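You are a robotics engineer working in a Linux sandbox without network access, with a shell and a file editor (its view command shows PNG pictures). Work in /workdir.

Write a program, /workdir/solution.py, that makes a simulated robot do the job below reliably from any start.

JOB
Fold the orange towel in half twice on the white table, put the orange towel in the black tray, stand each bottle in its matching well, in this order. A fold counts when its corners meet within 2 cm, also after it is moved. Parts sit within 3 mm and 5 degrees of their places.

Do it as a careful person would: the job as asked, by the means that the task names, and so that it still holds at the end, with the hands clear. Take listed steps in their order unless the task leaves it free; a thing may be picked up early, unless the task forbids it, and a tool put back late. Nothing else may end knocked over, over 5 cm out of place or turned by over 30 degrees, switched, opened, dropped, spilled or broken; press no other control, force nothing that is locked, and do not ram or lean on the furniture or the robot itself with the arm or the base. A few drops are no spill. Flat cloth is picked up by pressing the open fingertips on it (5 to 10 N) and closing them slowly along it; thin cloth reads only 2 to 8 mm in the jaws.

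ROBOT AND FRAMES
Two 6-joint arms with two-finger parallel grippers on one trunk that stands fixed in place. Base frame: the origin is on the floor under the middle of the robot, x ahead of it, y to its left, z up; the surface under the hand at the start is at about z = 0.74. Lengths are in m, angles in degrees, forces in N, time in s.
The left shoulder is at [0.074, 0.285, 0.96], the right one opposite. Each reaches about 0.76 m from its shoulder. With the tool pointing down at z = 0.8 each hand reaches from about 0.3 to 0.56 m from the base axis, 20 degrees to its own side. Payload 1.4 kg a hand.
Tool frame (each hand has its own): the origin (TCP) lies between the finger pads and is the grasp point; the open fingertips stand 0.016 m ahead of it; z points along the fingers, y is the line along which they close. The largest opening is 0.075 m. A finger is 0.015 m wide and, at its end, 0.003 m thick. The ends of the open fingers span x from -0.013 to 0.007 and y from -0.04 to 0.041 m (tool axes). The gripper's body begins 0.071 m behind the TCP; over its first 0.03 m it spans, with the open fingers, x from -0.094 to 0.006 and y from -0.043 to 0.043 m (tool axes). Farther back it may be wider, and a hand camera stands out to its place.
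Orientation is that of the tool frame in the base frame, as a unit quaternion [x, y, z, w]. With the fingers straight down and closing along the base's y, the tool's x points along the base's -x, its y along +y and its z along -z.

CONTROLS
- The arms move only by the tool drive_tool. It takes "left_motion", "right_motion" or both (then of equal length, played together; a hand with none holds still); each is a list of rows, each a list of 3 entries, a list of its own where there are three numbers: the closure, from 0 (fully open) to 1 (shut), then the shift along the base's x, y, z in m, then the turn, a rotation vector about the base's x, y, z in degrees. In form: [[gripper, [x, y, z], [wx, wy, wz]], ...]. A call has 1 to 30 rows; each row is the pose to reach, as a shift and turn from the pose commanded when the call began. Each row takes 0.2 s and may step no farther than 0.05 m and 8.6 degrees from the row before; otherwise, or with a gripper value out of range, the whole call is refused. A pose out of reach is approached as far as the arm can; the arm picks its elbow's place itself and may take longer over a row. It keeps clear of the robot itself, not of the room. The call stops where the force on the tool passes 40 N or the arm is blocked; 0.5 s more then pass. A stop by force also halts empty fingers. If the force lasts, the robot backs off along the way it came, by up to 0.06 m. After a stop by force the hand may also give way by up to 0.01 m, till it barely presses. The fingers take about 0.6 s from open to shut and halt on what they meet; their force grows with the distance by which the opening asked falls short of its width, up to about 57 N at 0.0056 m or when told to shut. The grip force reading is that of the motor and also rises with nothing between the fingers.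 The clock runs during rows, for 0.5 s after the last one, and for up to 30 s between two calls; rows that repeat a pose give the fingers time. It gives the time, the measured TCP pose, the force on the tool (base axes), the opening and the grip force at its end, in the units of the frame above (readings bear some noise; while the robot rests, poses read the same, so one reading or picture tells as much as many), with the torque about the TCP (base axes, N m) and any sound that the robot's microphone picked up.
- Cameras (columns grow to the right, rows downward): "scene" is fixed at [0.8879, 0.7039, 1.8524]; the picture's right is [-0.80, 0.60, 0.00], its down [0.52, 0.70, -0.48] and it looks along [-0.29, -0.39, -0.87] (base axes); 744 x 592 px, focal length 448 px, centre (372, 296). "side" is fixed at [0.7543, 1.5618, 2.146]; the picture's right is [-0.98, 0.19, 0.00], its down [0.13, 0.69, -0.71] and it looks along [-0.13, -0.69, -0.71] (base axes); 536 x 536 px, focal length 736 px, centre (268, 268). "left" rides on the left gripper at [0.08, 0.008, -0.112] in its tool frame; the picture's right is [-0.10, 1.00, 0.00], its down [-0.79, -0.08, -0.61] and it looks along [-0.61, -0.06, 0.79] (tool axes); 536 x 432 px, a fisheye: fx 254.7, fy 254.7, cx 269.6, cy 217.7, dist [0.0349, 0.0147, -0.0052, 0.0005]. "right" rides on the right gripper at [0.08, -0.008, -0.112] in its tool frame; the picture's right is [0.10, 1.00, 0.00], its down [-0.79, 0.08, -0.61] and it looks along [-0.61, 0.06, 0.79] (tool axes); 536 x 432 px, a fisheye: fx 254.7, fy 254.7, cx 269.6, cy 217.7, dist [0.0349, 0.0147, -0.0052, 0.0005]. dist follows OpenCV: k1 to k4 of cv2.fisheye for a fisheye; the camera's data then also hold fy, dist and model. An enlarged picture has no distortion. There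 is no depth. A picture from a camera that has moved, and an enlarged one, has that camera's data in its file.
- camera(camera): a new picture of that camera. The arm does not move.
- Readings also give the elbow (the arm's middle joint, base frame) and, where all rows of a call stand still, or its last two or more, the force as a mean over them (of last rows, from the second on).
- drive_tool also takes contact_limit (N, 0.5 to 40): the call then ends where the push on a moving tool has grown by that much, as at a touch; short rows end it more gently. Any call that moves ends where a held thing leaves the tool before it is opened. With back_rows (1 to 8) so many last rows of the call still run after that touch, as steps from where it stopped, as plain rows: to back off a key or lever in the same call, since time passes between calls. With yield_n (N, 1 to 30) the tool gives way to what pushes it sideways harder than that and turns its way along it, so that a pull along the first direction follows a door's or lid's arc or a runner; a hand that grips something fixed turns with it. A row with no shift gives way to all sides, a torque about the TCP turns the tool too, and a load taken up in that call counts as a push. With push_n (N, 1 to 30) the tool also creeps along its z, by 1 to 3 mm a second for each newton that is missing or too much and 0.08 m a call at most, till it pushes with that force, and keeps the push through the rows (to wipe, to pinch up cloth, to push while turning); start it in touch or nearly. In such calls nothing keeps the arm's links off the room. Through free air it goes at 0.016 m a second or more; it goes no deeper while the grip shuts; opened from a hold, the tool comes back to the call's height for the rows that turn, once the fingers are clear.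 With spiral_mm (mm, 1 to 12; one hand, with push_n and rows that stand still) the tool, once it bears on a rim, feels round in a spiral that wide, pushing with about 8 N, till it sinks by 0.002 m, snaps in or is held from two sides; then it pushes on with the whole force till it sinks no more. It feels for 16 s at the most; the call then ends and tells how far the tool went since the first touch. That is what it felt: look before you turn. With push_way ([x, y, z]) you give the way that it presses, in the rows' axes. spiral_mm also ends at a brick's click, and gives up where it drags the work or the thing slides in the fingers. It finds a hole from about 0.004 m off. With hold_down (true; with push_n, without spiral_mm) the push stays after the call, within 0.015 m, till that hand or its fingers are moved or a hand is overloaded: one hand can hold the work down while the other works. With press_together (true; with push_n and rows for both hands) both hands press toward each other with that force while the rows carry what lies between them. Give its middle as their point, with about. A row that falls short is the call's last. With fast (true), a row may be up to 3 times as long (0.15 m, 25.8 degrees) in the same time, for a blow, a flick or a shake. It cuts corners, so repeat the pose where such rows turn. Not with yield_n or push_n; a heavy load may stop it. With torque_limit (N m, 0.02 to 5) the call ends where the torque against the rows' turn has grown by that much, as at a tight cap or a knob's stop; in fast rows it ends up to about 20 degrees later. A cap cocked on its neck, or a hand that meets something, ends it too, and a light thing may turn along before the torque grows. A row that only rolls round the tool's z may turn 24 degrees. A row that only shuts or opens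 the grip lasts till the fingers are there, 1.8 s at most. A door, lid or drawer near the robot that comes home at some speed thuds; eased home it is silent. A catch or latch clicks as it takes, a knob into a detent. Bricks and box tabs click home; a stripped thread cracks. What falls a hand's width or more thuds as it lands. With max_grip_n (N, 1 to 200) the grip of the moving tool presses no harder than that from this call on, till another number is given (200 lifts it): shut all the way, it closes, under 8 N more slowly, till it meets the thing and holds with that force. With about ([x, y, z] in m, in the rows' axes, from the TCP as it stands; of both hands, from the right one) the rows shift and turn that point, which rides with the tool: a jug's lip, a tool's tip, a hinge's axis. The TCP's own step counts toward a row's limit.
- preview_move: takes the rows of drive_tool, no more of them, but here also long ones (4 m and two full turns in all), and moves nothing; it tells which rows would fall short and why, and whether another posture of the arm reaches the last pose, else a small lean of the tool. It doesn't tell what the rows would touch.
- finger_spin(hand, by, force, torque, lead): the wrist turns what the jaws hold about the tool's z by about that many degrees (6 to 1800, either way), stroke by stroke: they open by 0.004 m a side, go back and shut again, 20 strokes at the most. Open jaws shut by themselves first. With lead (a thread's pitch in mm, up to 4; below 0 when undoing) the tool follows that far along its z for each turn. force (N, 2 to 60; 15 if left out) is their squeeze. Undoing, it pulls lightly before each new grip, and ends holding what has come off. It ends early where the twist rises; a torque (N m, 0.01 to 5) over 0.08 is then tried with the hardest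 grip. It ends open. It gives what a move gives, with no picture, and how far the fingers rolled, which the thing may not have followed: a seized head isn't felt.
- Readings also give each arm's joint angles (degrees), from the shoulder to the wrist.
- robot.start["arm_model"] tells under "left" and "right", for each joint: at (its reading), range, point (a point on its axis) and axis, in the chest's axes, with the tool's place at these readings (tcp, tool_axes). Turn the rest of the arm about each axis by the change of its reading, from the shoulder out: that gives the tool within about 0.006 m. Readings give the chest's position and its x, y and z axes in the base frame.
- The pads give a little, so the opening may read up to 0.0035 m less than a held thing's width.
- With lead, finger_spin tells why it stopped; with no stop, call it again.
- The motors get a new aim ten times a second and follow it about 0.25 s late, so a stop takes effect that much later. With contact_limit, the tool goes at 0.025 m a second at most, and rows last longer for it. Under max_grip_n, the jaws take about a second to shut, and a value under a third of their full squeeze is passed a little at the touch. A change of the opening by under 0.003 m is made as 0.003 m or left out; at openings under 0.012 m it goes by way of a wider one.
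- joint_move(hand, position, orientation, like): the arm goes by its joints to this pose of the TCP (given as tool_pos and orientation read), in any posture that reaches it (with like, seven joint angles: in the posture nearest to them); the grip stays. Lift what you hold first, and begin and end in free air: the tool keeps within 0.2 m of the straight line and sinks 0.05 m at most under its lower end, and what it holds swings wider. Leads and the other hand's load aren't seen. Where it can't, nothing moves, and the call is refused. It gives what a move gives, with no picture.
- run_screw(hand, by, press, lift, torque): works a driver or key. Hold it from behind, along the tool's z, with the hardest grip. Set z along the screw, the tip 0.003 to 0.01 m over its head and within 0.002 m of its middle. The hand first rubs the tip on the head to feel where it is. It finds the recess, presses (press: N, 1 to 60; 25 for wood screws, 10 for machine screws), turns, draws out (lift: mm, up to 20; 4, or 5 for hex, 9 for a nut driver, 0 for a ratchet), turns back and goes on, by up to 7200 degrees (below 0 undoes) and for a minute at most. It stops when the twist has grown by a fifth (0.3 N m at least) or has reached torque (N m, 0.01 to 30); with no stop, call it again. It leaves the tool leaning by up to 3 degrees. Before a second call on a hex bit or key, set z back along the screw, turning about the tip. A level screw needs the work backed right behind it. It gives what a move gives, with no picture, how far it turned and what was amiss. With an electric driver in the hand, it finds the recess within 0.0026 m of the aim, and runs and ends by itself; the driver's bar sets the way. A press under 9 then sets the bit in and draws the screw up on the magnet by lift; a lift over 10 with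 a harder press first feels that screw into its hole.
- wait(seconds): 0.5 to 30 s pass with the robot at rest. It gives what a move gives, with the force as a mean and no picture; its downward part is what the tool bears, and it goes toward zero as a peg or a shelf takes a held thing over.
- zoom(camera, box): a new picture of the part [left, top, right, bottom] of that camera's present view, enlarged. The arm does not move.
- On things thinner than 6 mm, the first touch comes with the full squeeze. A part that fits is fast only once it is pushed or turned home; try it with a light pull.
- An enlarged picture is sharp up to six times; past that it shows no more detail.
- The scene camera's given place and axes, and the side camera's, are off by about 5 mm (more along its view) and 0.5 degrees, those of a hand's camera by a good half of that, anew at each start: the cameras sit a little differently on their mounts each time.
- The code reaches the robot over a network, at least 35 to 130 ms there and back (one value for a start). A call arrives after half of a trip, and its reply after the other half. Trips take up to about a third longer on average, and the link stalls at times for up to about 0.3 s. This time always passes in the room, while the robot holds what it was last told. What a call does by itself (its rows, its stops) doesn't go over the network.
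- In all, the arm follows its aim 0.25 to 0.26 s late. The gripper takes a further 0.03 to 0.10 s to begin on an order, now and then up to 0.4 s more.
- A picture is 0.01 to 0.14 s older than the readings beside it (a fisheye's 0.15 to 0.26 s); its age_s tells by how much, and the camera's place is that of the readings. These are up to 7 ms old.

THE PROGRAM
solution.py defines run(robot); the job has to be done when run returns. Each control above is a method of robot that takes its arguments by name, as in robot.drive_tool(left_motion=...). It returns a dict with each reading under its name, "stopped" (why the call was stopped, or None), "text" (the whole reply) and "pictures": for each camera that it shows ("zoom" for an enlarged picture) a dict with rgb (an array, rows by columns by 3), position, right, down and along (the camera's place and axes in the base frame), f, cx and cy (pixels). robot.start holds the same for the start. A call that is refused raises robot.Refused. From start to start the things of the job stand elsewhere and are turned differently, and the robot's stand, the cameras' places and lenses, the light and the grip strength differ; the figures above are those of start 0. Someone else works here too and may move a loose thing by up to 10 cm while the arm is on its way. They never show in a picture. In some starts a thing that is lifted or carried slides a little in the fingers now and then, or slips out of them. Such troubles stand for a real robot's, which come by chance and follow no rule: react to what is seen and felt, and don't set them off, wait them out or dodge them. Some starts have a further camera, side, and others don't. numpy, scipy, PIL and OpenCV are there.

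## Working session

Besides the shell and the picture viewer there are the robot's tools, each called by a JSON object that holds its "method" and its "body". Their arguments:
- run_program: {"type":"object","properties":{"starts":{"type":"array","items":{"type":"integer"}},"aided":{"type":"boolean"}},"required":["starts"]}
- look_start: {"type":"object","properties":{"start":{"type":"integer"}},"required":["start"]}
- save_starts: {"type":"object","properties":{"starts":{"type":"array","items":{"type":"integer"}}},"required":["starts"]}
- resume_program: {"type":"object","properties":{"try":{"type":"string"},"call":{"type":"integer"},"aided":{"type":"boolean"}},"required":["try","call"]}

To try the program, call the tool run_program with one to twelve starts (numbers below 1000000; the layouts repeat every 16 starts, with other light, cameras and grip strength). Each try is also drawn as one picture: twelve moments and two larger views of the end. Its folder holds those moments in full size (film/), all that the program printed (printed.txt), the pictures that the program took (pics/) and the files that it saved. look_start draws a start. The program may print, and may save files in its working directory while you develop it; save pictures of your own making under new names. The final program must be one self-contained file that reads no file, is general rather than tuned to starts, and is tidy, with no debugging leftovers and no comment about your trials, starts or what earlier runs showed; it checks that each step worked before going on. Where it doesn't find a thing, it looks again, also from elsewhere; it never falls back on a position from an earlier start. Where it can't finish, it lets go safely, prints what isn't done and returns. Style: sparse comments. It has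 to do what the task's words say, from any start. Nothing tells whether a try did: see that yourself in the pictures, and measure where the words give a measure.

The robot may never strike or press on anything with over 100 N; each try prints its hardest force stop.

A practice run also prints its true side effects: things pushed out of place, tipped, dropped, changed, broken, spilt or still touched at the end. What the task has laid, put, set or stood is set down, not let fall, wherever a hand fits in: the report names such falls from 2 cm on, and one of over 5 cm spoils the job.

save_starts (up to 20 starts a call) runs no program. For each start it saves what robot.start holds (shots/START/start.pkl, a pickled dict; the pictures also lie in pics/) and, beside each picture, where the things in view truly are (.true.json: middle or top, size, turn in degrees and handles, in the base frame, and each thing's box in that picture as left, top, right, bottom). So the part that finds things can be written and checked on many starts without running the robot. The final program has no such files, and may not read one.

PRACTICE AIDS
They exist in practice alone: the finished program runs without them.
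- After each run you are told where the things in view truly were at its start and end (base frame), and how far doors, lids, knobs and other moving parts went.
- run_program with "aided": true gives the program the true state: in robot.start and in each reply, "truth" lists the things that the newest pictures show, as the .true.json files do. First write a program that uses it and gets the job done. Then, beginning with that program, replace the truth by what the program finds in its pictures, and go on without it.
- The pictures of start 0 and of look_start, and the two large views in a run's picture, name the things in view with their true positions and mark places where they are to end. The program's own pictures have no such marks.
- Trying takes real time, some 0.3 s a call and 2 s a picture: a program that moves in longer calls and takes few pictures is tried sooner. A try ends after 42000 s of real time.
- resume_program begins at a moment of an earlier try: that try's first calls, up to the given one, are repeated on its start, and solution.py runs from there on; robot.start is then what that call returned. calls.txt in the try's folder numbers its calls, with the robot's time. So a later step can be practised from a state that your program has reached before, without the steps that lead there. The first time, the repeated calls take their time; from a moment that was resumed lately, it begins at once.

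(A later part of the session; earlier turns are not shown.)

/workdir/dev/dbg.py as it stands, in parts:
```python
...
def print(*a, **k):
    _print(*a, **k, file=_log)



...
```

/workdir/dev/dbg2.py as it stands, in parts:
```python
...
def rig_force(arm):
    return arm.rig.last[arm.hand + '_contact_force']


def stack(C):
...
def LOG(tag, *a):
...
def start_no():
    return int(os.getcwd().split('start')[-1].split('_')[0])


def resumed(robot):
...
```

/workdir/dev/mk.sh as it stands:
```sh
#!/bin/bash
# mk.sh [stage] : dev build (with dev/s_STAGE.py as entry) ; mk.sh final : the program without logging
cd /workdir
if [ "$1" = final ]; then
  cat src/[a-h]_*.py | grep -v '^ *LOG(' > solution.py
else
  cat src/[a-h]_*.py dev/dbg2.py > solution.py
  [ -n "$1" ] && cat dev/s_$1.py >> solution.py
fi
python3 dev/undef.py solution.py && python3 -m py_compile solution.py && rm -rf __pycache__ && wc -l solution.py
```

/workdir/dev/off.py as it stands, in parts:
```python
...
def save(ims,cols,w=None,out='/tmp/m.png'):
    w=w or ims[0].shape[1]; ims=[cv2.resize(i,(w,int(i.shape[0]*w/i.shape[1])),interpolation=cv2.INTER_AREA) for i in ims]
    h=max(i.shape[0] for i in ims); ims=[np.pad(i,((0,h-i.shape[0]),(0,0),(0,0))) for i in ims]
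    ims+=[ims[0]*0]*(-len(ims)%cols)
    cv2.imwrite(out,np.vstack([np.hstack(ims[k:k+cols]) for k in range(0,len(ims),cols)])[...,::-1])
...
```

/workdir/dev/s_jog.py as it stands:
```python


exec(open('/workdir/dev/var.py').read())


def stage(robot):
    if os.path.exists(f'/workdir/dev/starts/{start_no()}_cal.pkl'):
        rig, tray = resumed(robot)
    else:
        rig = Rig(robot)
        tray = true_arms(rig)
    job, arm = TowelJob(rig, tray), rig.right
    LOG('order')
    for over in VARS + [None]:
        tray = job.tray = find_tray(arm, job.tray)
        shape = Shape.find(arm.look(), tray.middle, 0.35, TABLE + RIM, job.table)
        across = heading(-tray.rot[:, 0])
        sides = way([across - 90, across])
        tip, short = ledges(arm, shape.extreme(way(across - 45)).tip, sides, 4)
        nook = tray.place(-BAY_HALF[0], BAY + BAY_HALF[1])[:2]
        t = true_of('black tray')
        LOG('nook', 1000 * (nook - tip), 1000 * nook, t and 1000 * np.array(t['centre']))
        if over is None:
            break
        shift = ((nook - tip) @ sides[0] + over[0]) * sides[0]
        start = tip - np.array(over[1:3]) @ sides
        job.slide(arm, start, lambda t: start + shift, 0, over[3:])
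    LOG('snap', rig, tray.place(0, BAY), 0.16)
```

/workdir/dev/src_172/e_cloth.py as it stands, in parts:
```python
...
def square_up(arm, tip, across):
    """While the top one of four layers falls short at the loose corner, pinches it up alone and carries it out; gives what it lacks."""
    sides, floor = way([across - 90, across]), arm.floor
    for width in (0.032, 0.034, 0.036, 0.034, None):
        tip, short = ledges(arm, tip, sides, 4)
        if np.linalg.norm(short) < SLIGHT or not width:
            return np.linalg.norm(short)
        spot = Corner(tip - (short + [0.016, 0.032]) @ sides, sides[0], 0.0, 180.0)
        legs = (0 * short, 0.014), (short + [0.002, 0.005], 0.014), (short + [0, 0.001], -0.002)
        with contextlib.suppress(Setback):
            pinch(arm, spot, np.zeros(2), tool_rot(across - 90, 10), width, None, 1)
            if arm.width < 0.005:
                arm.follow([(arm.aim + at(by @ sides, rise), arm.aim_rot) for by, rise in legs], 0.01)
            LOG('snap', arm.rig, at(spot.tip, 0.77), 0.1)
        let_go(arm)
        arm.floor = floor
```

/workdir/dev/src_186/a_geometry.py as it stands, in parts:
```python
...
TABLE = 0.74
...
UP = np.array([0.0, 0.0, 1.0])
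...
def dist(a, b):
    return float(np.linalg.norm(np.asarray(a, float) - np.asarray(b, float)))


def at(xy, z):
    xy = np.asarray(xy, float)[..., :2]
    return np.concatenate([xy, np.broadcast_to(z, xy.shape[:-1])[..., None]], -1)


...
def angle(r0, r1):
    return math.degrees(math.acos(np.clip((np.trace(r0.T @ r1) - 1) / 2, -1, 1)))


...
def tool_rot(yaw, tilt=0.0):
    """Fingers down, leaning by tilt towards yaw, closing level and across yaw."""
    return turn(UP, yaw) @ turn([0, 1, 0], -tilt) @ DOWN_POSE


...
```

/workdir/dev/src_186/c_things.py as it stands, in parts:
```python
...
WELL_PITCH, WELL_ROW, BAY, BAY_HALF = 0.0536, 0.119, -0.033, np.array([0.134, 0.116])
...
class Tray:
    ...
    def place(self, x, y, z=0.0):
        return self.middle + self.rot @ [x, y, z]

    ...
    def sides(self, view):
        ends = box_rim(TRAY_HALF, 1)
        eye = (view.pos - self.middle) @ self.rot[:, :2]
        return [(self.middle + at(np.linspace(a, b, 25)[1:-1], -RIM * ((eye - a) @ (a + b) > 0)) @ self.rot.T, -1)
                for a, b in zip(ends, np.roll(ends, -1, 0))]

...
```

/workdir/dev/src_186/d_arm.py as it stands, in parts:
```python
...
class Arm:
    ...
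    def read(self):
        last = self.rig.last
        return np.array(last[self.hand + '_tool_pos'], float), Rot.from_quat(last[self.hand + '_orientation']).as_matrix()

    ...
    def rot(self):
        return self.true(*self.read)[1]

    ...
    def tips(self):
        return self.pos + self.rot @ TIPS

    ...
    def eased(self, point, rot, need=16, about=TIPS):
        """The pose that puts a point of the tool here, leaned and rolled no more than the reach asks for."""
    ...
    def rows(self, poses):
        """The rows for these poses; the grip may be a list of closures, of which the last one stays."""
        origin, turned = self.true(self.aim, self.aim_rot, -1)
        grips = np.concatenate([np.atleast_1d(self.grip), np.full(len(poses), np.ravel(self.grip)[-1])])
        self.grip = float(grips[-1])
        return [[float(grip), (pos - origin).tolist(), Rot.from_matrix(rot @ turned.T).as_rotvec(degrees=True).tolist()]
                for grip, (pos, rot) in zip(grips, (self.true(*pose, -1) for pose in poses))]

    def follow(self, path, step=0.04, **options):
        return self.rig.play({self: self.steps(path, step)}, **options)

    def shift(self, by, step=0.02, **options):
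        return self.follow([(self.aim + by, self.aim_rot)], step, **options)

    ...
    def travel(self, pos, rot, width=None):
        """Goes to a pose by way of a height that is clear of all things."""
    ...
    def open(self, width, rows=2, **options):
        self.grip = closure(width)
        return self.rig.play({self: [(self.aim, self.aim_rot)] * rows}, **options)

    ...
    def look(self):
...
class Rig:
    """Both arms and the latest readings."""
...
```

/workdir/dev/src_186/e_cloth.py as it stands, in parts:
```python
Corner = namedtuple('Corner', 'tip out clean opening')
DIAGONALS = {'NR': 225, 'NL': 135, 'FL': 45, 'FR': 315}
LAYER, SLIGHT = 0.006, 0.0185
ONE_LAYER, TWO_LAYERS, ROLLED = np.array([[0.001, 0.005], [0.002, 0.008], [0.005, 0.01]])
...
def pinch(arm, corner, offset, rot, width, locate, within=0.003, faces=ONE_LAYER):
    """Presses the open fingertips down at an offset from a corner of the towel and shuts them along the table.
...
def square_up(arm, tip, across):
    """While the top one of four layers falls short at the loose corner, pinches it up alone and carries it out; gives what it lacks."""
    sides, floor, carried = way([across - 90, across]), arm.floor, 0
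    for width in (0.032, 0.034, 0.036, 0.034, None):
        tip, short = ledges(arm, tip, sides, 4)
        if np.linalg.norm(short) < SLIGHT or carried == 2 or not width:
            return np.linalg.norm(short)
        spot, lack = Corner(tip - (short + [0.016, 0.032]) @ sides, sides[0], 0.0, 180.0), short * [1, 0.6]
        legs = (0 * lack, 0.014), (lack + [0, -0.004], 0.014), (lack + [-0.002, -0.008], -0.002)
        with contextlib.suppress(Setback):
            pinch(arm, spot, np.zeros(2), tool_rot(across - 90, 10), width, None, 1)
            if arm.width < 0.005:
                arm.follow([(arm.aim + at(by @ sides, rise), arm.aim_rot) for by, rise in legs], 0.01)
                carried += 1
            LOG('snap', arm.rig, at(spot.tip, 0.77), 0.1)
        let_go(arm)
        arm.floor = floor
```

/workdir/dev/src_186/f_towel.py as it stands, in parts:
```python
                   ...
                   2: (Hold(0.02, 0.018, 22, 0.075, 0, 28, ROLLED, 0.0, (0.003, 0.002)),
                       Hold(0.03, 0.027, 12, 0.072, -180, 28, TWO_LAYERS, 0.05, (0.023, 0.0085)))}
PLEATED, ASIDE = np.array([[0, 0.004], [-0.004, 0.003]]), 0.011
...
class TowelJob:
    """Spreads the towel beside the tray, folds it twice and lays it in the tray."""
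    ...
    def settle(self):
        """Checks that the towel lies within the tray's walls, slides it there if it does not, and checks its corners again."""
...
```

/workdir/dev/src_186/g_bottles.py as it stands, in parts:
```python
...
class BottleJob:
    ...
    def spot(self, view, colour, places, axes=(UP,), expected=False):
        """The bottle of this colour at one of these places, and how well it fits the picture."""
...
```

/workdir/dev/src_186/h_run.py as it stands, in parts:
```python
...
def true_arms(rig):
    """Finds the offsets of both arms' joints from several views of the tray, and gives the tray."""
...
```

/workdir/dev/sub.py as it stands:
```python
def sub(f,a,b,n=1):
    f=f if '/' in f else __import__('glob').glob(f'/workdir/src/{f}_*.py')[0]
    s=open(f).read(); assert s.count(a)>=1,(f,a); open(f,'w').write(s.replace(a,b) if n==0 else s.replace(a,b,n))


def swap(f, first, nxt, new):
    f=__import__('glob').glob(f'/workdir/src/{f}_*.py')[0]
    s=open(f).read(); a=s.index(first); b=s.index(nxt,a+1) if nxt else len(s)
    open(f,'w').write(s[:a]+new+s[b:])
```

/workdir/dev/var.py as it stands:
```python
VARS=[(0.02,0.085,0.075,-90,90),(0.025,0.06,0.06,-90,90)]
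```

{"method": "resume_program", "body": {"try": "186_start400", "call": 332, "aided": true}}

```text
start 400: the program ran to its end; ended at 594 s after 34 calls; force stops 0; side effects: none; picture: runs/190_start400/film.png
truly, at the start (base frame, m): orange towel middle [0.423, 0.229, 0.76], its own corners [[0.398, 0.278, 0.743], [0.293, 0.218, 0.743], [0.557, 0.095, 0.746], [0.434, 0.325, 0.747]], 35% lying open; white table top [0.55, 0.065, 0.74], turned -90.0 degrees; black tray top [0.37, -0.158, 0.744], turned -90.0 degrees; glaze bottle middle [0.266, -0.332, 0.795], turned 4.0 degrees; polish bottle middle [0.383, -0.345, 0.795], turned -53.0 degrees; sealant bottle middle [0.661, -0.224, 0.79], turned -32.0 degrees; compound bottle middle [0.274, -0.435, 0.79], turned 103.0 degrees; wax bottle middle [0.682, -0.352, 0.785], turned -171.0 degrees; black tray middle [0.37, -0.125, 0.755], turned -90.0 degrees
truly, at the end (base frame, m): orange towel middle [0.372, -0.141, 0.756], its own corners [[0.296, -0.058, 0.77], [0.302, -0.043, 0.762], [0.309, -0.043, 0.752], [0.307, -0.043, 0.747]], 27% lying open; white table top [0.55, 0.065, 0.74], turned -90.0 degrees; black tray top [0.37, -0.158, 0.744], turned -90.0 degrees; glaze bottle middle [0.266, -0.332, 0.795], turned 4.0 degrees; polish bottle middle [0.383, -0.345, 0.795], turned -53.0 degrees; sealant bottle middle [0.661, -0.224, 0.79], turned -32.0 degrees; compound bottle middle [0.274, -0.435, 0.79], turned 103.0 degrees; wax bottle middle [0.682, -0.352, 0.785], turned -171.0 degrees; black tray middle [0.37, -0.125, 0.755], turned -90.0 degrees
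```

```bash
cd /workdir; d=$(ls -d runs/*_start400 | tail -1); grep -v "raw\|\] tray" $d/log.txt | cut -c1-200 | tail -22; cat > dev/last.py <<'E'
from PIL import Image
import glob,sys
d=sorted(glob.glob(f'/workdir/runs/*_start{sys.argv[1]}'))[-1]
f=sorted(glob.glob(d+'/pics/*.png'))
ims=[Image.open(f[int(i)]) for i in sys.argv[2:]]
W=Image.new('RGB',(536*len(ims),432))
for i,m in enumerate(ims): W.paste(m.resize((536,432)),(536*i,0))
W.resize((420*len(ims),340)).save('/tmp/m.png')
E
python3 dev/last.py 400 -5 -2 -1
```

```text
[3 p1] mount right [-1.8  2.5  6.3] 1.0000
[8 p3] gap [22.   0.5] (ALL 26 (307 -51 747) ((2 1 5) (-4 -4 12) (-10 -22 21)))
[8 p3] nook [-62.8   9.9] [238.5 -43.9] [ 370. -125.  755.]
[10 p3] press [-0.5  0.6 18.8] (-3.1000 -1.2000 16.7000)
[20 p6] gap [22.  0.] (ALL 26 (307 -44 747) ((2 1 5) (-4 -4 12) (-10 -22 21)))
[20 p6] nook [-63.7   3.4] [238.9 -43.7] [ 370. -125.  755.]
[22 p6] press [-0.5  0.6 19.1] (-5.5000 -1.8000 16.8000)
[32 p9] gap [18.  0.] (ALL 20 (307 -43 747) ((2 0 5) (-5 0 15) (-11 -15 23)))
[32 p9] nook [-60.7  -1.5] [238.9 -43.8] [ 370. -125.  755.]
[33 p10] snap ALL 20 (307 -43 747) ((2 0 5) (-5 0 15) (-11 -15 23))
[33 p10] end 593.9000
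```

View /tmp/m.png

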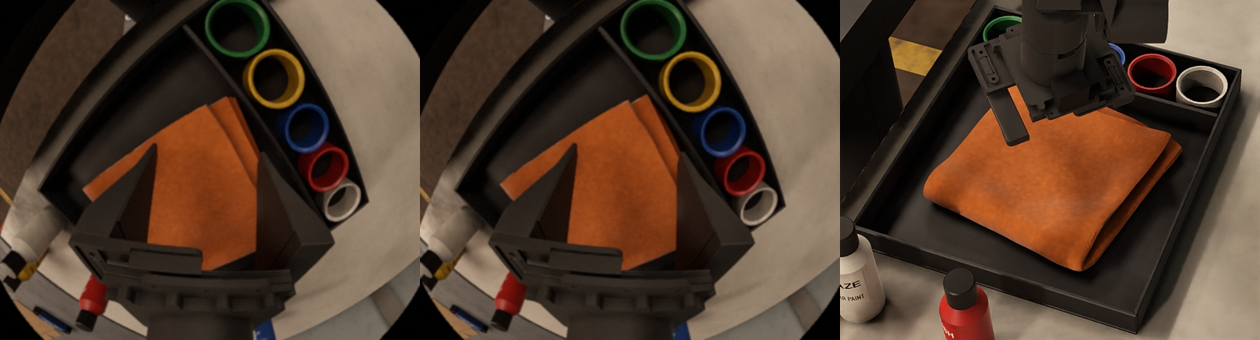

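```bash
cd /workdir; python3 - <<'E'
s=open('dev/s_jog.py').read()
i=s.index("        shift = ((nook")
s=s[:i]+'''        more, back, inward, deep, yaw, width = over
        far = (nook - tip) @ sides[0] + short[0] + more
        start = tip - np.array([back, inward]) @ sides
        pose = lambda xy, z: arm.eased(at(xy, z), tool_rot(yaw), 22)
        arm.travel(*pose(start, TABLE + 0.06), width)
        aim = start + (arm.aim - arm.pos)[:2]
        arm.follow([pose(aim, z) for z in (TABLE + 0.035, TABLE + deep)], 0.008)
        begun = arm.tips
        LOG('press', 1000 * (arm.tips - at(start, TABLE)), rig_force(arm), arm.rot[:, 2])
        ahead = 0.01
        for _ in range(4):
            lack = far - (arm.tips - begun)[:2] @ sides[0]
            if lack < 0.003:
                break
            ahead += lack
            arm.follow([pose(aim + ahead * sides[0], TABLE + deep)], 0.008)
            LOG('went', 1000 * far, 1000 * ahead, 1000 * (arm.tips - begun), rig_force(arm))
        LOG('snap', rig, tray.place(-0.05, BAY + 0.06), 0.1)
        arm.follow([pose(aim + (arm.tips - begun)[:2], TABLE + z) for z in (deep, 0.07)], 0.012)
    LOG('snap', rig, tray.place(0, BAY), 0.16)
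'''
open('dev/s_jog.py','w').write(s)
E
echo "VARS=[(0,0.075,0.06,0.003,90,0.05)]*2" > dev/var.py; bash dev/mk.sh jog
```

```text
UNDEFINED ('.stage', 'VARS')
```

{"method": "resume_program", "body": {"try": "186_start400", "call": 332, "aided": true}}

```text
start 400: the program ran to its end; ended at 599 s after 39 calls; force stops 0; side effects: none; picture: runs/191_start400/film.png
truly, at the start (base frame, m): orange towel middle [0.423, 0.229, 0.76], its own corners [[0.398, 0.278, 0.743], [0.293, 0.218, 0.743], [0.557, 0.095, 0.746], [0.434, 0.325, 0.747]], 35% lying open; white table top [0.55, 0.065, 0.74], turned -90.0 degrees; black tray top [0.37, -0.158, 0.744], turned -90.0 degrees; glaze bottle middle [0.266, -0.332, 0.795], turned 4.0 degrees; polish bottle middle [0.383, -0.345, 0.795], turned -53.0 degrees; sealant bottle middle [0.661, -0.224, 0.79], turned -32.0 degrees; compound bottle middle [0.274, -0.435, 0.79], turned 103.0 degrees; wax bottle middle [0.682, -0.352, 0.785], turned -171.0 degrees; black tray middle [0.37, -0.125, 0.755], turned -90.0 degrees
truly, at the end (base frame, m): orange towel middle [0.375, -0.123, 0.757], its own corners [[0.303, -0.063, 0.801], [0.307, -0.043, 0.767], [0.312, -0.043, 0.754], [0.309, -0.046, 0.748]], 26% lying open; white table top [0.55, 0.065, 0.74], turned -90.0 degrees; black tray top [0.37, -0.158, 0.744], turned -90.0 degrees; glaze bottle middle [0.266, -0.332, 0.795], turned 4.0 degrees; polish bottle middle [0.383, -0.345, 0.795], turned -53.0 degrees; sealant bottle middle [0.661, -0.224, 0.79], turned -32.0 degrees; compound bottle middle [0.274, -0.435, 0.79], turned 103.0 degrees; wax bottle middle [0.682, -0.352, 0.785], turned -171.0 degrees; black tray middle [0.37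, -0.125, 0.755], turned -90.0 degrees
```

```bash
cd /workdir; d=$(ls -d runs/*_start400 | tail -1); grep -v "raw\|\] tray" $d/log.txt | cut -c1-200 | tail -22; python3 dev/last.py 400 -9 -6 -2
```

```text
[3 p1] mount right [-2.   2.4  6.2] 1.0000
[8 p3] gap [23.  0.] (ALL 26 (307 -51 747) ((2 1 5) (-4 -4 12) (-10 -22 21)))
[8 p3] nook [-63.    9.4] [239.  -44.2] [ 370. -125.  755.]
[10 p3] press [-0.4  0.6 19.7] (-1.9000 0.4000 11.5000) [-0.0003  0.007  -1.    ]
[11 p3] went 32.3967 42.3967 [-0.4 15.9  1.1] (-1.8000 -5.0000 11.2000)
[12 p3] went 32.3967 58.9205 [ 0.2 30.9  1.6] (0.5000 -4.4000 9.9000)
[13 p4] snap ALL 17 (309 -45 747) ((2 2 5) (-4 2 20) (-8 -12 36))
[22 p7] gap [16.  0.] (ALL 16 (309 -45 747) ((2 2 6) (-3 2 20) (-8 -11 40)))
[22 p7] nook [-64.9  -3.6] [238.8 -44.4] [ 370. -125.  755.]
[24 p7] press [ 0.2  0.9 20. ] (-3.6000 -1.7000 12.6000) [-0.0018  0.0007 -1.    ]
[25 p7] went 12.3268 22.3268 [-1.8  3.5  0.4] (-1.7000 -4.6000 11.2000)
[26 p7] went 12.3268 31.1572 [-1.5  5.9  1. ] (-1.3000 -3.9000 10.4000)
[27 p7] went 12.3268 37.5356 [-1.3 11.3  0.7] (-2.0000 -6.8000 11.6000)
[28 p8] snap ALL 11 (309 -47 747) ((2 4 7) (-2 5 20) (-7 -3 42))
[37 p11] gap [23.5  0. ] (ALL 22 (309 -46 748) ((3 3 6) (-2 3 19) (-6 -17 53)))
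[37 p11] nook [-66.2  -3.8] [238.4 -43.7] [ 370. -125.  755.]
[38 p12] snap ALL 22 (309 -46 748) ((3 3 6) (-2 3 19) (-6 -17 53))
[38 p12] end 598.8000
```

View /tmp/m.png

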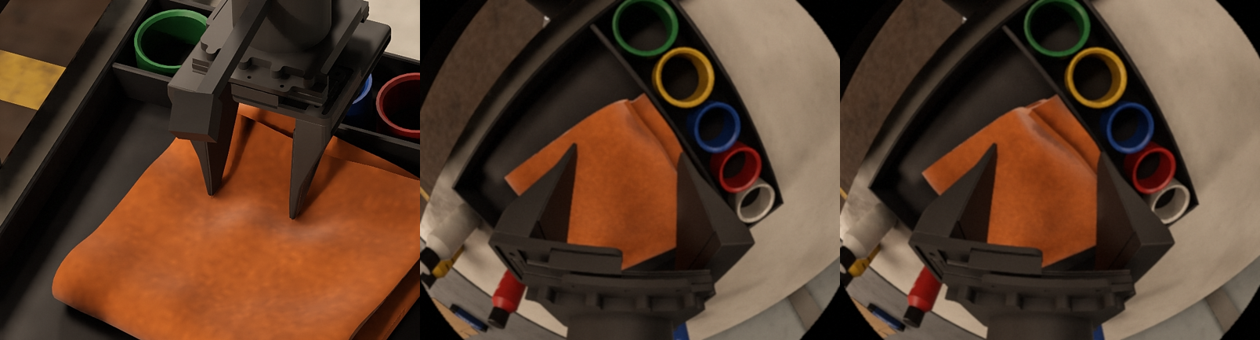

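```bash
cd /workdir; cat > dev/f26.py <<'E'
# square_up steps: measured short, true c and b before -> change (fold-2 frame)
import sys,glob,re,numpy as np
num=lambda s:[float(x) for x in re.findall(r'-?\d+\.?\d*',s)]
f=lambda v:' '.join(f'{float(x):3.0f}' for x in np.ravel(v))
for r in range(int(sys.argv[1]),int(sys.argv[2])+1):
  for d in sorted(glob.glob(f'/workdir/runs/{r}_start*')):
    try: L=open(d+'/log.txt').read().split('\n')
    except OSError: continue
    prev=None; tray=r>186 and not any('stage take2' in l for l in L); w=None; went=''
    for l in L:
        if '] stage' in l: prev=None; tray='settle' in l or tray and 'stage fold' not in l
        if '] held' in l: w=num(l.split('held')[1])[0]
        if '] went' in l: went=l.split('went')[1]
        if '] gap' in l and 'ALL' in l:
            g=num(l.split('] gap')[1]); M=np.array(g[6:15]).reshape(3,3)
            if tray: M=np.stack([M[:,1],-M[:,0],M[:,2]],1)
            if prev and w: print(d[14:].replace('_start',':'),'T' if tray else 't','short',f(prev[0][:2]),'w%4.1f'%(1000*w),'a b c',f(prev[1][:,:2]),'| db',f((M-prev[1])[1,:2]),'dc',f((M-prev[1])[2]),'|',f([prev[0][2],g[2]]),went)
            prev=(g,M); w=None; went=''
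E
python3 dev/f26.py 160 184
```

```text
160:198 t short  36   2 w 4.0 a b c 236 743   3   8  -2  16 | db   0  -2 dc   1  -4  30 |   2  -1 
163:198 t short  34   0 w 4.2 a b c   0   3   2  -2 -30 -11 | db   1   1 dc  31   5   2 |  33   9 
164:227 t short  32   0 w 2.9 a b c   2   1  -3   1 -35  -1 | db  -1   1 dc   1 -18  -7 |  37  41 
166:227 t short  32   0 w 5.7 a b c   2   1  -3   1 -35  -1 | db  32  -8 dc  44 -12   3 |  37  30 
166:227 t short  21   0 w 8.5 a b c  28  -8  29  -7   9 -13 | db -46  19 dc -11   6  -3 |  30  24 
167:198 t short  37   2 w 3.9 a b c   0   3   1  -2 -36 -11 | db   1   1 dc  31  -1  -4 |  39  16 
167:198 t short  14   8 w 3.4 a b c   1   3   2  -1  -5 -12 | db   1   1 dc  -5  -1  -2 |  16  20 
170:227 t short  32   0 w 3.4 a b c   2   1  -3   1 -35  -1 | db   0   0 dc  28   8  -6 |  37  11 
171:198 t short  37   2 w 3.9 a b c   0   3   1  -2 -36 -11 | db   2   1 dc  31   9  -3 |  39   8 
172:240 t short  13   8 w 3.5 a b c  16   0  20   2   9  -9 | db   1   2 dc  -2  26   0 |  20  21 
172:240 T short  16   0 w 3.5 a b c   8  -5  11  -0  -5  19 | db   0   0 dc  -8  21 -12 |  27  49 
172:242 t short  18  12 w 3.6 a b c   8   3  14   8  -1  -5 | db -16  10 dc  14  16  -8 |  20  18 
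172:242 t short  12   0 w 4.3 a b c   8   4  -2  18  13  11 | db  -1   4 dc  -1  -2   4 |  18  22 
172:242 T short  23  25 w 3.4 a b c   1   1 -20  28   5   8 | db  -9  26 dc   0   2  -1 |  34  61 
172:243 t short  13   0 w 3.7 a b c   7   1   8   1  -6   1 | db   1   1 dc  13   4   1 |  14   9 
172:243 T short  12   4 w 3.4 a b c   3  -1   5  -2  -7  -4 | db   1   1 dc  -4   9  -5 |  12  18 
172:246 t short  14   0 w 2.7 a b c   0   8   4   9 -11   9 | db   0   1 dc  13   4  -7 |  15  13 
172:248 T short  16   0 w 2.2 a b c   5  -2   5   5 -11   1 | db   1  -1 dc  10   0  -3 |  16   8 
172:251 t short  20   0 w 4.0 a b c   6   0  18   1   2 -12 | db  -1   1 dc   9  14   2 |  21  17 
172:251 T short  16   0 w 3.6 a b c   1  -1  16  -4  -1   2 | db   1   0 dc  -3  12  -3 |  18  28 
172:251 T short  22   0 w 4.3 a b c   1  -2  17  -4  -4  14 | db   0   0 dc  -4   6 -14 |  28  35 
172:251 T short  19   0 w 7.2 a b c   2  -2  17  -4  -8  20 | db   1  -2 dc  -4   5  -3 |  35  43 
172:254 t short  16   0 w 4.1 a b c   2   3   7   3  -8   8 | db  -6  -1 dc  14   7  -7 |  16  29 
172:254 t short  20   0 w 5.7 a b c  29  -1   1   2   6  15 | db -23   3 dc -22   2   0 |  29  23 
172:254 t short  15   0 w 4.3 a b c -23   2 -22   5 -16  17 | db  23  -3 dc  25  -1  -1 |  23  27 
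172:254 t short  14   0 w 4.2 a b c  26   7   1   2   9  16 | db   0   0 dc   2   6  -1 |  27  27 
172:254 T short  17   0 w 3.4 a b c  18   4   0  -0   1  16 | db   1   0 dc   9   7 -11 |  21  25 
172:255 t short  14   0 w 3.0 a b c   4  -5   6  -2  -6   5 | db   2   2 dc  -1  15 -11 |  14  27 
173:264 t short   0  22 w 3.7 a b c -19  -3  -3   9   2 -18 | db  -1  -2 dc  -5   9  -8 |  27  20 
179:334 t short  22   0 w 4.3 a b c  -2  23  10   3 -13   1 | db   1   1 dc  10  18  -5 |  25  26 
179:335 t short  20   0 w 4.0 a b c   8   4  13   1  -6  -4 | db  -1   4 dc  16  -3   2 |  20  13 
182:364 t short  28   0 w 4.1 a b c  10   2  -6  12 -20   3 | db  15  -8 dc  23  -6  -1 |  30  24 
182:376 t short  14  18 w 3.5 a b c  17  -4   2  18   2  -6 | db   0   1 dc   5  -5   0 |  27  30 
182:376 T short  22   0 w 3.8 a b c   5  18  14  -6 -14  17 | db  -1  -1 dc   7  -2  -2 |  36  30 
182:380 T short  25   0 w 2.5 a b c   0   1 -12   2 -26   8 | db   0   1 dc  10   0  -2 |  27  18 
```

```bash
cd /workdir; sed -n '/    def shift/,/^    def /p;/    def open/,/^    def /p' src/d_arm.py | head -12; sed -n 106,125p src/e_cloth.py; python3 - <<'E'
exec(open('dev/sub.py').read())
sub('e', """        spot, lack = Corner(tip - (short + [0.016, 0.032]) @ sides, sides[0], 0.0, 180.0), short * [1, 0.6]
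        legs = (0 * lack, 0.014), (lack + [0, -0.004], 0.014), (lack + [-0.002, -0.008], -0.002)
        with contextlib.suppress(Setback):
            pinch(arm, spot, np.zeros(2), tool_rot(across - 90, 10), width, None, 1)
            if arm.width < 0.005:
                arm.follow([(arm.aim + at(by @ sides, rise), arm.aim_rot) for by, rise in legs], 0.01)
""", """        spot = Corner(tip - (short + [0.016, 0.032]) @ sides, sides[0], 0.0, 180.0)
        with contextlib.suppress(Setback):
            grip = pinch(arm, spot, np.zeros(2), tool_rot(across - 90, 10), width, None, 1)[1]
            if arm.width < 0.005:
                goal = grip + (short * [1, 0.6] - [0.002, 0.008]) @ sides
                arm.shift(UP * 0.014, 0.01)
                for _ in range(3):
                    if dist(goal, arm.tips[:2]) > 0.003:
                        arm.shift(at(goal - arm.tips[:2], 0), 0.01)
                    LOG('at', 1000 * sides @ (arm.tips[:2] - grip))
                arm.shift(-UP * 0.016, 0.01)
                LOG('went', 1000 * sides @ (grip - spot.tip), 1000 * sides @ (arm.tips[:2] - grip), round(1000 * (arm.tips[2] - arm.floor)))
""")
E
cat > dev/s_su.py <<'E'


def stage(robot):
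    if os.path.exists(f'/workdir/dev/starts/{start_no()}_cal.pkl'):
        rig, tray = resumed(robot)
    else:
        rig = Rig(robot)
        tray = true_arms(rig)
    job = TowelJob(rig, tray)
    rig.right.look()
    LOG('order')
    job.settle()
E
bash dev/mk.sh su
```

```text
    def shift(self, by, step=0.02, **options):
        return self.follow([(self.aim + by, self.aim_rot)], step, **options)

    def nudge(self, by, turned=np.eye(3), rise=0.02):
    def open(self, width, rows=2, **options):
        self.grip = closure(width)
        return self.rig.play({self: [(self.aim, self.aim_rot)] * rows}, **options)

    def shut_along(self, poses, lead, **options):
def tip_near(view, guess, out, z, radius, band=1.0):
    """The outermost bit of towel around a point, or None where the towel does not end there; z gives its lower and upper face."""
    grid = lattice(guess - radius, guess + radius, 0.001)
    around = (np.linalg.norm(grid - guess, axis=-1) < radius) & (np.abs((grid - guess) @ [-out[1], out[0]]) < band)
    cloth = np.all([view.sample(view.tint('orange'), at(grid, level)) > 0.5 for level in z], 0) & around
    count, labels, stats, _ = cv2.connectedComponentsWithStats(cv2.morphologyEx(cloth.astype(np.uint8), cv2.MORPH_OPEN, np.ones((3, 3), np.uint8)))
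    if count < 2 or stats[1:, cv2.CC_STAT_AREA].max() < 30:
        return None
    points = grid[labels == 1 + stats[1:, cv2.CC_STAT_AREA].argmax()]
    reach = points @ out
    tip = points[reach > reach.max() - 0.0012].mean(0)
    return tip if dist(tip, guess) < radius - 0.004 and view.sample(view.clear, at([tip + 0.004 * out], z[1]))[0] > 0.5 else None


def edge_near(view, guess, out, z, radius):
    """Where the towel ends on the line through a point."""
    seen = tip_near(view, guess, out, z, radius, 0.004)
    return None if seen is None else guess + out * ((seen - guess) @ out)


2282 solution.py
```

{"method": "resume_program", "body": {"try": "186_start400", "call": 332, "aided": true}}

```text
start 400: the program ran to its end; ended at 602 s after 44 calls; force stops 0; side effects: none; picture: runs/192_start400/film.png
truly, at the start (base frame, m): orange towel middle [0.423, 0.229, 0.76], its own corners [[0.398, 0.278, 0.743], [0.293, 0.218, 0.743], [0.557, 0.095, 0.746], [0.434, 0.325, 0.747]], 35% lying open; white table top [0.55, 0.065, 0.74], turned -90.0 degrees; black tray top [0.37, -0.158, 0.744], turned -90.0 degrees; glaze bottle middle [0.266, -0.332, 0.795], turned 4.0 degrees; polish bottle middle [0.383, -0.345, 0.795], turned -53.0 degrees; sealant bottle middle [0.661, -0.224, 0.79], turned -32.0 degrees; compound bottle middle [0.274, -0.435, 0.79], turned 103.0 degrees; wax bottle middle [0.682, -0.352, 0.785], turned -171.0 degrees; black tray middle [0.37, -0.125, 0.755], turned -90.0 degrees
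truly, at the end (base frame, m): orange towel middle [0.374, -0.15, 0.757], its own corners [[0.307, -0.057, 0.767], [0.3, -0.057, 0.759], [0.306, -0.051, 0.752], [0.304, -0.052, 0.747]], 25% lying open; white table top [0.55, 0.065, 0.74], turned -90.0 degrees; black tray top [0.37, -0.158, 0.744], turned -90.0 degrees; glaze bottle middle [0.266, -0.332, 0.795], turned 4.0 degrees; polish bottle middle [0.383, -0.345, 0.795], turned -53.0 degrees; sealant bottle middle [0.661, -0.224, 0.79], turned -32.0 degrees; compound bottle middle [0.274, -0.435, 0.79], turned 103.0 degrees; wax bottle middle [0.682, -0.352, 0.785], turned -171.0 degrees; black tray middle [0.37, -0.125, 0.755], turned -90.0 degrees
```

```bash
cd /workdir; d=$(ls -d runs/*_start400 | tail -1); grep -v "raw\|\] tray" $d/log.txt | cut -c1-200 | tail -22; python3 dev/last.py 400 -4 -2 -1
```

```text
[5 p2] mount right [-1.7  2.5  6.2] 1.0000
[8 p4] snap ALL 26 (307 -51 747) ((2 1 5) (-4 -4 12) (-10 -22 21))
[8 p4] stowed [-103.1 -102.1] [114.3 102.8] 0.2673 0.9359
[11 p5] gap [22.5  0. ] (ALL 26 (307 -51 747) ((2 1 5) (-4 -4 12) (-10 -22 21)))
[15 p6] hover right [0. 0.]
[17 p6] touch right floor 0.7579 miss [-0.6412 -1.4785] True (-3.6000 -2.1000 21.0000)
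[18 p6] shut right [4.  2.4 2.6] (-1.8000 -1.8000 13.5000)
[19 p6] held right 0.0000
[25 p7] gap [24.5  0. ] (ALL 28 (306 -52 747) ((2 1 5) (-4 -4 12) (-11 -24 20)))
[29 p8] hover right [0. 0.]
[31 p8] touch right floor 0.7578 miss [-0.1631 -0.7526] True (-4.8000 -2.2000 22.0000)
[32 p8] shut right [4.5 1.7 2.1] (-0.5000 -0.3000 12.0000)
[33 p8] held right 0.0043
[35 p8] at [ 21.8 -10.1]
[35 p8] at [ 21.8 -10.1]
[35 p8] at [ 21.8 -10.1]
[36 p8] went [ 1.7 -4.5] [ 22.9 -10.4] 22
[37 p9] snap ALL 34 (304 -53 747) ((2 2 5) (-4 -4 13) (29 2 16))
[43 p10] gap [4. 0.] (ALL 8 (304 -52 747) ((2 1 5) (-4 -5 12) (3 -5 20)))
[43 p10] end 602.2000
```

View /tmp/m.png

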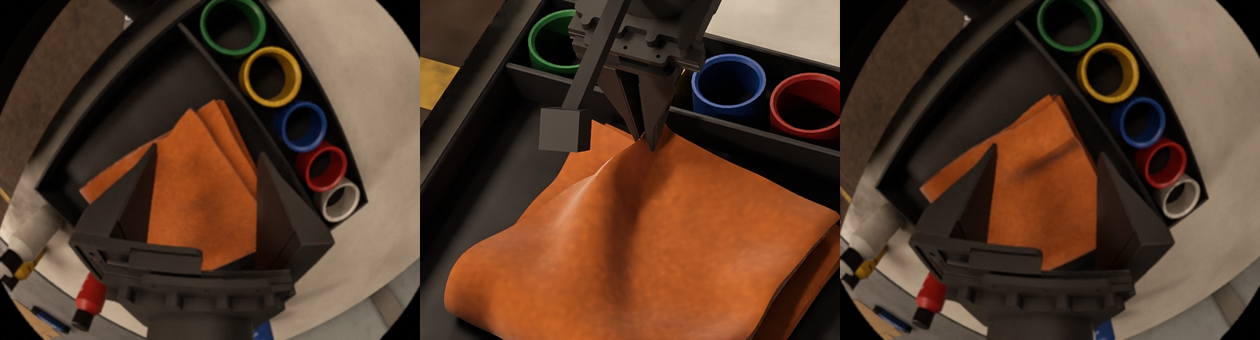

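```bash
cd /workdir; grep -E "\] (shape|pull)" runs/182_start376/log.txt | head -3 | cut -c1-220; sed -n 7,105p src/e_cloth.py
```

```text
[42 p13] shape 0.3771 0.0000 (((420 381) (425 267) (696 282) (507 446)) 0.3700)
[42 p13] pull 0.0000 L [0.5769 0.4614] 0.0000 [0.59   0.6984]
[58 p15] shape 0.6359 0.0000 (((366 426) (532 274) (729 570) (531 668)) 0.6300)
class Shape:
    """The outline of the towel as it lies, running anticlockwise, and its corners."""
    STEP = 0.002

    def __init__(self, rim, hidden, area):
        self.rim, self.hidden, self.area = rim, hidden, area
        self.middle = (rim.min(0) + rim.max(0)) / 2
        self.corners = self._corners()

    @classmethod
    def find(cls, view, middle, half=0.42, z=TABLE + 0.005, table=None):
        cell = half / 220
        grid = at(lattice(middle[:2] - half, middle[:2] + half, cell), z)
        seen = (view.sample(view.clear, grid) > 0.5).astype(np.uint8)
        seen[[0, -1]], seen[:, [0, -1]] = 0, 0
        if table:
            seen[~table.holds(grid, -0.03)] = 0
        cloth = cv2.GaussianBlur(view.sample(view.tint('orange'), grid), (0, 0), 1.0) * seen > 0.5
        rims = cv2.findContours(cloth.astype(np.uint8), cv2.RETR_EXTERNAL, cv2.CHAIN_APPROX_NONE)[0]
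        rim = max(rims, key=cv2.contourArea, default=None)
        if rim is None or cv2.contourArea(rim) < 400:
            return None
        cols, rows = rim[::-1, 0].T
        points, hidden = grid[rows, cols, :2], cv2.erode(seen, np.ones((5, 5), np.uint8))[rows, cols] == 0
        points = (np.roll(points, 1, 0) + points + np.roll(points, -1, 0)) / 3
        run = np.concatenate([[0], np.cumsum(np.linalg.norm(np.diff(points, axis=0), axis=1))])
        even = np.stack([np.interp(np.arange(0, run[-1], cls.STEP), run, c) for c in (*points.T, hidden)], -1)
        return cls(even[:, :2], even[:, 2] > 0, cv2.contourArea(rim) * cell ** 2)

    def _corners(self):
        n = len(self.rim)
        back, ahead = (unit(np.roll(self.rim, k, 0) - self.rim) for k in (10, -10))
        bend = np.degrees(np.arctan2(back[:, 1] * ahead[:, 0] - back[:, 0] * ahead[:, 1], (back * ahead).sum(1))) % 360
        corners = []
        for i in np.flatnonzero((bend < 150) & (bend <= np.min([np.roll(bend, k) for k in range(-10, 11)], 0))):
            if self.hidden[np.arange(i - 6, i + 7) % n].any():
                continue
            arms, rough = [], 0.0
            for side in (-1, 1):
                index = (i + side * np.arange(3, 26)) % n
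                points = self.rim[index[~self.hidden[index]]]
                arms.append(unit(points[len(points) // 2:].mean(0) - points[:len(points) // 2].mean(0)))
                rough = max(rough, np.abs((points - points.mean(0)) @ [-arms[-1][1], arms[-1][0]]).max())
            opening = (heading(arms[0]) - heading(arms[1])) % 360
            clean = ramp(abs(opening - 88), 32, 10) * ramp(rough, 0.005, 0.0018)
            corners.append(Corner(self.rim[i], -way(heading(arms[1]) + opening / 2), float(clean), opening))
        return [corner for corner in corners if corner.opening < 160]

    def nearest(self, point):
        return self.rim[np.linalg.norm(self.rim - point, axis=1).argmin()]

    def masked(self, point):
        return (np.linalg.norm(self.rim[self.hidden] - point, axis=1) < 0.05).any()

    def extreme(self, out):
        """The part of the outline that lies farthest in one direction, as a corner."""
        reach = np.where(self.hidden, -9, self.rim @ out)
        return Corner(self.rim[reach > reach.max() - 0.003].mean(0), out, 0.0, 170.0)

    def corner(self, toward):
        """What serves best as the corner that points about this way."""
        out = way(toward)
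        return max(self.corners + [self.extreme(out)],
                   key=lambda c: c.clean + 0.4 * ramp(c.opening, 150, 100) + 0.8 * c.out @ out + 10 * c.tip @ out)

    def quad(self):
        return {name: self.corner(out) for name, out in DIAGONALS.items()}

    def neighbour(self, name, steps):
        """The tip of the corner that comes so many steps after this one."""
        names = list(DIAGONALS)
        return self.quad[names[names.index(name) + steps - 4]].tip

    def lack(self, name, steps):
        return SIDE * (1, 2 ** 0.5)[steps == 2] - dist(self.quad[name].tip, self.neighbour(name, steps))

    def whole(self, a, b):
        """Whether two corners are square and a full side apart, with a straight edge between them."""
        return min(a.clean, b.clean) > 0.25 and abs(dist(a.tip, b.tip) - SIDE) < 0.033 and self.strays(b.tip, a.tip) < 0.017

    @property
    def flat(self):
        corners = list(self.quad.values())
        return all(map(self.whole, corners, corners[1:] + corners[:1]))

    def oblong(self):
        """The corners of the least rectangle round it, near right, near left, far left, far right, and how full that is."""
        middle, size, spin = cv2.minAreaRect(self.rim.astype(np.float32))
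        box = cv2.boxPoints((middle, size, spin)).astype(float)
        return np.array([box[(box @ way(out)).argmax()] for out in (225, 135, 45, 315)]), self.area / (size[0] * size[1])

    def strays(self, a, b):
        """How far the outline departs from the straight line, on its way from one point to another."""
        i, j = (np.linalg.norm(self.rim - p, axis=1).argmin() for p in (a, b))
        index = np.arange(i, i + (j - i) % len(self.rim) + 1) % len(self.rim)
        return np.abs((self.rim[index] - a) @ way(heading(b - a) + 90))[~self.hidden[index]].max(initial=0)
```

```bash
cd /workdir; cat > dev/f27.py <<'E'
# spreading: pulled name / own corner / towel's turn after each pull
import sys,glob,re,numpy as np
num=lambda s:[float(x) for x in re.findall(r'-?\d+\.?\d*',s)]
ref=np.array([-1+1j,-1-1j,1-1j,1+1j]); rows=[]
for r in range(int(sys.argv[1]),int(sys.argv[2])+1):
  for d in sorted(glob.glob(f'/workdir/runs/{r}_start*')):
    try: L=open(d+'/log.txt').read()
    except OSError: continue
    if 'offsets' not in L and 'stage fold_across' not in L: continue
    s='';C=None
    for l in L.split('stage fold1')[0].split('\n'):
        if '] shape' in l:
            v=num(l.split('] shape')[1])
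            if len(v)<10: break
            C=np.array(v[2:10]).reshape(4,2)@[1,1j]; s+=' %+d(%d)'%(np.degrees(np.angle(((C-C.mean())*ref.conj()).sum())),100*v[0])
        if '] pull' in l and C is not None:
            w=l.split('] pull')[1].split(); p=num(' '.join(w[2:]))
            e=np.abs(C-1000*(p[0]+1j*p[1])); s+=f' {w[1]}{e.argmin() if e.min()<35 else "-"}'
    n=int(d.split('start')[1])
    if s: rows.append((n%16,n,s[:105],re.findall(r'([+-]\d+)\(',s)[-1],s.count('(')))
for r in sorted(rows): print(*r)
E
python3 dev/f27.py 172 184
```

```text
0 240  -5(33) L- -54(69) NR2 -79(76) FR3 -99(81) NR2 -104(84) NL1 -96(94) -96 6
0 320  -5(32) L- -52(64) NR2 -81(74) FR3 -90(90) -90 4
0 336  -5(33) L- -53(69) NR2 -79(80) -79 3
1 241  -12(31) L- -39(61) NR2 -81(70) FL0 -78(71) FR3 -100(85) NR2 -97(82) NL1 -96(88) FL- -96(87) FL- -91(81)  +4 34
1 321  -12(31) L- -37(63) NR1 +0(84) FR2 -4(87) NL- +0(79) FL3 -2(85) FR2 untuck- -9(70) freed3 -6(84) NL0 +5(8 +3 16
2 242  +0(29) L3 +0(56) NR1 +21(58) FR2 +3(89) FL3 +0(89) NR1 +0(89) NR1 +0(89) FL3 -4(87) NR1 -2(87) FL3 -2(88 +89 21
2 322  +0(30) L3 +0(57) NR1 +22(60) FR2 +2(90) FL3 +0(91) NR1 +0(91) NR1 +1(88) FL3 -1(88) NR1 -2(88) NL- -9(82 +2 23
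2 338  +0(30) L3 +5(63) NR1 +23(71) FR2 +4(95) NR1 +1(93) FL3 +0(94) NR1 +0(94) NL0 -16(65) FR2 -2(95) NR1 +3(9 +3 10
2 354  +0(29) L3 +4(61) NR1 +19(67) FR2 +2(92) NR1 +0(92) FL3 -3(92) NR1 -2(89) FL3 -2(91) NR1 -3(91) NL- -13(8 -5 13
3 243  +22(31) L- +48(61) NR1 +19(77) FR2 +7(84) FL3 +0(95) +0 5
3 259  +22(31) L- +47(59) NR0 +87(62) FL2 +98(86) FR1 +88(93) +88 5
3 323  +22(32) L- +50(61) NR1 +19(75) FR2 +8(84) FL3 +0(97) +0 5
4 260  -1(33) L3 +21(58) NR1 +10(73) NL- -11(64) NR- -40(78) FR3 -67(88) FL0 -82(89) NL1 -107(94) FR3 -101(88)  -98 14
4 324  -1(33) L3 +22(57) NR1 +10(72) NL- -10(79) FR2 -12(93) -12 5
4 340  -1(33) L3 +21(59) NR1 +11(74) FR2 +2(81) FL3 -3(88) NR1 +0(86) FL3 -1(87) NR1 +1(87) NL- -12(86) FL3 unt -17 13
5 245  +1(29) L3 +26(57) NR1 +19(70) FR2 +4(93) +4 4
5 261  +1(29) L3 +19(58) NR1 +15(75) FR2 +3(94) +3 4
5 325  +1(30) L3 +17(58) NR1 +13(76) FR2 +2(95) +2 4
5 341  +1(31) L3 +18(59) NR1 +14(73) FR2 +2(95) +2 4
5 373  +1(29) L3 +18(59) NR1 +14(74) FR2 +3(89) NL0 +3(86) NR1 +8(92) FR2 +5(87) FL3 +3(95) NL0 +2(88) NR1 +3(7 -103 20
6 246  -6(33) L3 +10(77) FR2 -17(93) NR1 -8(92) -8 4
6 262  -6(33) L3 +14(72) FR2 -16(94) NR1 -7(93) -7 4
6 326  -6(33) L3 +9(76) NR1 +12(88) FR2 +2(93) +2 4
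7 263  +17(31) L- +17(31) L3 +3(47) NR1 +20(67) FR2 +5(94) +5 5
7 327  +17(31) L- +17(31) L3 +4(56) NR1 +17(65) FR2 +4(94) +4 5
8 248  +23(37) L- +54(61) NR0 +89(70) FL2 +99(85) FR1 +88(96) NR0 +84(91) NL3 +88(94) +88 7
8 264  +23(37) L- +52(63) NR0 +87(71) FL2 +100(91) NR0 +99(86) FR1 +91(94) +91 6
8 328  +23(37) L- +56(61) NR1 +18(72) FR2 +9(79) FL3 +4(79) NL0 +6(85) NR1 untuck- +13(68) freed- +2(68) FR2 -2 +2 15
8 344  +23(37) L- +56(62) NR0 +85(70) FL2 +100(91) NR0 +99(88) FR1 +91(95) +91 6
8 360  +23(37) L- +56(61) NR1 +18(74) FR2 +10(79) FL3 +4(77) NL0 -9(91) FR2 -15(93) NR1 -7(95) -7 8
8 376  +23(37) L- +55(63) NR0 +86(71) FL2 +100(92) NR0 +99(88) FR1 +92(92) +92 6
9 265  -5(32) L3 +10(65) NR1 +10(87) FR2 +0(94) +0 4
9 329  -5(32) L3 +0(59) NR1 +5(78) FR2 +0(90) NL- +4(84) FR2 untuck0 +15(71) freed- +0(63) FR2 +4(69) NL0 -14(6 -16 11
9 345  -5(31) L3 +5(67) NR1 +9(82) FR2 -2(89) NL- +4(83) +4 5
10 266  +20(35) L- +20(35) L- +20(35) FR2 +6(55) NR0 +40(49) FL3 +15(92) NL0 +18(88) NR1 +10(92) FR2 +4(92) +4 9
10 330  +20(35) L- +20(35) L- +20(35) FL- +24(59) NR1 +20(83) FR2 +8(91) +8 6
10 346  +20(35) L- +20(35) L- +20(35) FL- +20(35) NR1 +47(43) FR2 +28(61) NL3 +58(92) FL2 +69(74) FR1 +83(93) NR +88 12
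10 362  +20(35) L- +20(35) L- +20(36) FR2 +6(53) NL0 -16(65) NR1 +11(80) FR2 +4(86) FL3 +2(84) NR1 -1(91) FL3 -2 -2 10
10 378  +20(35) L- +20(35) L- +20(35) FL- +20(61) FR2 -2(93) NR1 +2(91) +2 6
11 251  +6(31) L- +31(58) NR1 +7(85) NR1 +12(90) FR2 +4(90) NL0 -1(90) L0 -43(71) NR2 -79(62) FR3 -91(95) -91 9
11 267  +6(31) L- +32(55) NR1 +6(80) FR2 -4(94) -4 4
11 331  +6(31) L- +39(54) NR1 +7(76) FR2 +0(93) +0 4
11 347  +6(31) L- +40(54) NR1 +12(74) FR2 +2(92) +2 4
11 363  +6(31) L- +33(54) NR1 +9(75) FR2 +2(91) NR1 -2(94) -2 5
11 379  +6(31) L- +39(54) NR1 +9(76) FR2 +5(93) NR1 +1(92) +1 5
12 268  +12(35) L- +9(73) NR1 +8(91) FR- -5(97) NR1 -5(95) -5 5
12 332  +12(35) L- +7(79) NR1 +13(90) FR- +2(95) +2 4
12 364  +12(35) L- +10(78) NR1 +12(90) FR2 +0(97) +0 4
12 380  +12(35) L- +6(80) NR1 +13(91) FR- +2(95) FL- +0(96) +0 5
13 253  +2(29) L- -43(52) NR2 -83(69) NL1 -95(87) FR3 -124(86) FL1 -158(80) NL2 -150(89) NR3 -166(93) -166 8
13 269  +2(29) L- -40(51) NR2 -84(57) FR3 -106(71) NL1 -105(86) L1 -137(65) NL2 -154(56) NR- -145(67) FL0 -105(6 +2 25
13 333  +2(29) L- -42(51) NR2 -85(57) NL1 -95(77) -95 4
14 254  +13(30) L3 +29(51) NR1 +8(69) FR2 -1(91) NR1 -2(94) -2 5
14 270  +13(30) L3 +30(54) NR1 +7(69) NL0 -9(82) FR2 -12(93) NR1 -6(95) -6 6
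14 334  +13(30) L3 +28(55) NR1 +6(78) FR2 -3(85) NL0 +0(91) +0 5
14 366  +13(30) L3 +27(56) NR1 +6(70) FR2 -1(95) NR1 +2(94) +2 5
14 382  +13(30) L3 +25(44) NR1 +14(51) FR2 +7(77) NL0 -19(89) FR2 -11(92) NR1 -7(95) -7 7
15 255  -1(31) L3 +6(75) NR1 +13(88) FR2 +2(94) FL3 -1(94) -1 5
15 271  -1(31) L3 +3(75) NR1 +12(91) FR2 +2(96) +2 4
15 335  -1(31) L3 +5(76) NR1 +11(90) FR2 +1(96) +1 4
```

```bash
cd /workdir; python3 - <<'E'
exec(open('dev/sub.py').read())
sub('e', "(short * [1, 0.6] - [0.002, 0.008]) @ sides", "(short - [0.001, 0.005]) @ sides")
sub('e', "0.006, 0.0185", "0.006, 0.012")
sub('f', "(0.023, 0.0085)", "(0.019, 0.006)")
E
cat dev/s_tw3.py; bash dev/mk.sh tw3
```

```text
def stage(robot):
    rig = Rig(robot)
    _state['most'] = 640
    TowelJob(rig, true_arms(rig)).work()
    rig.right.park()
2277 solution.py
```

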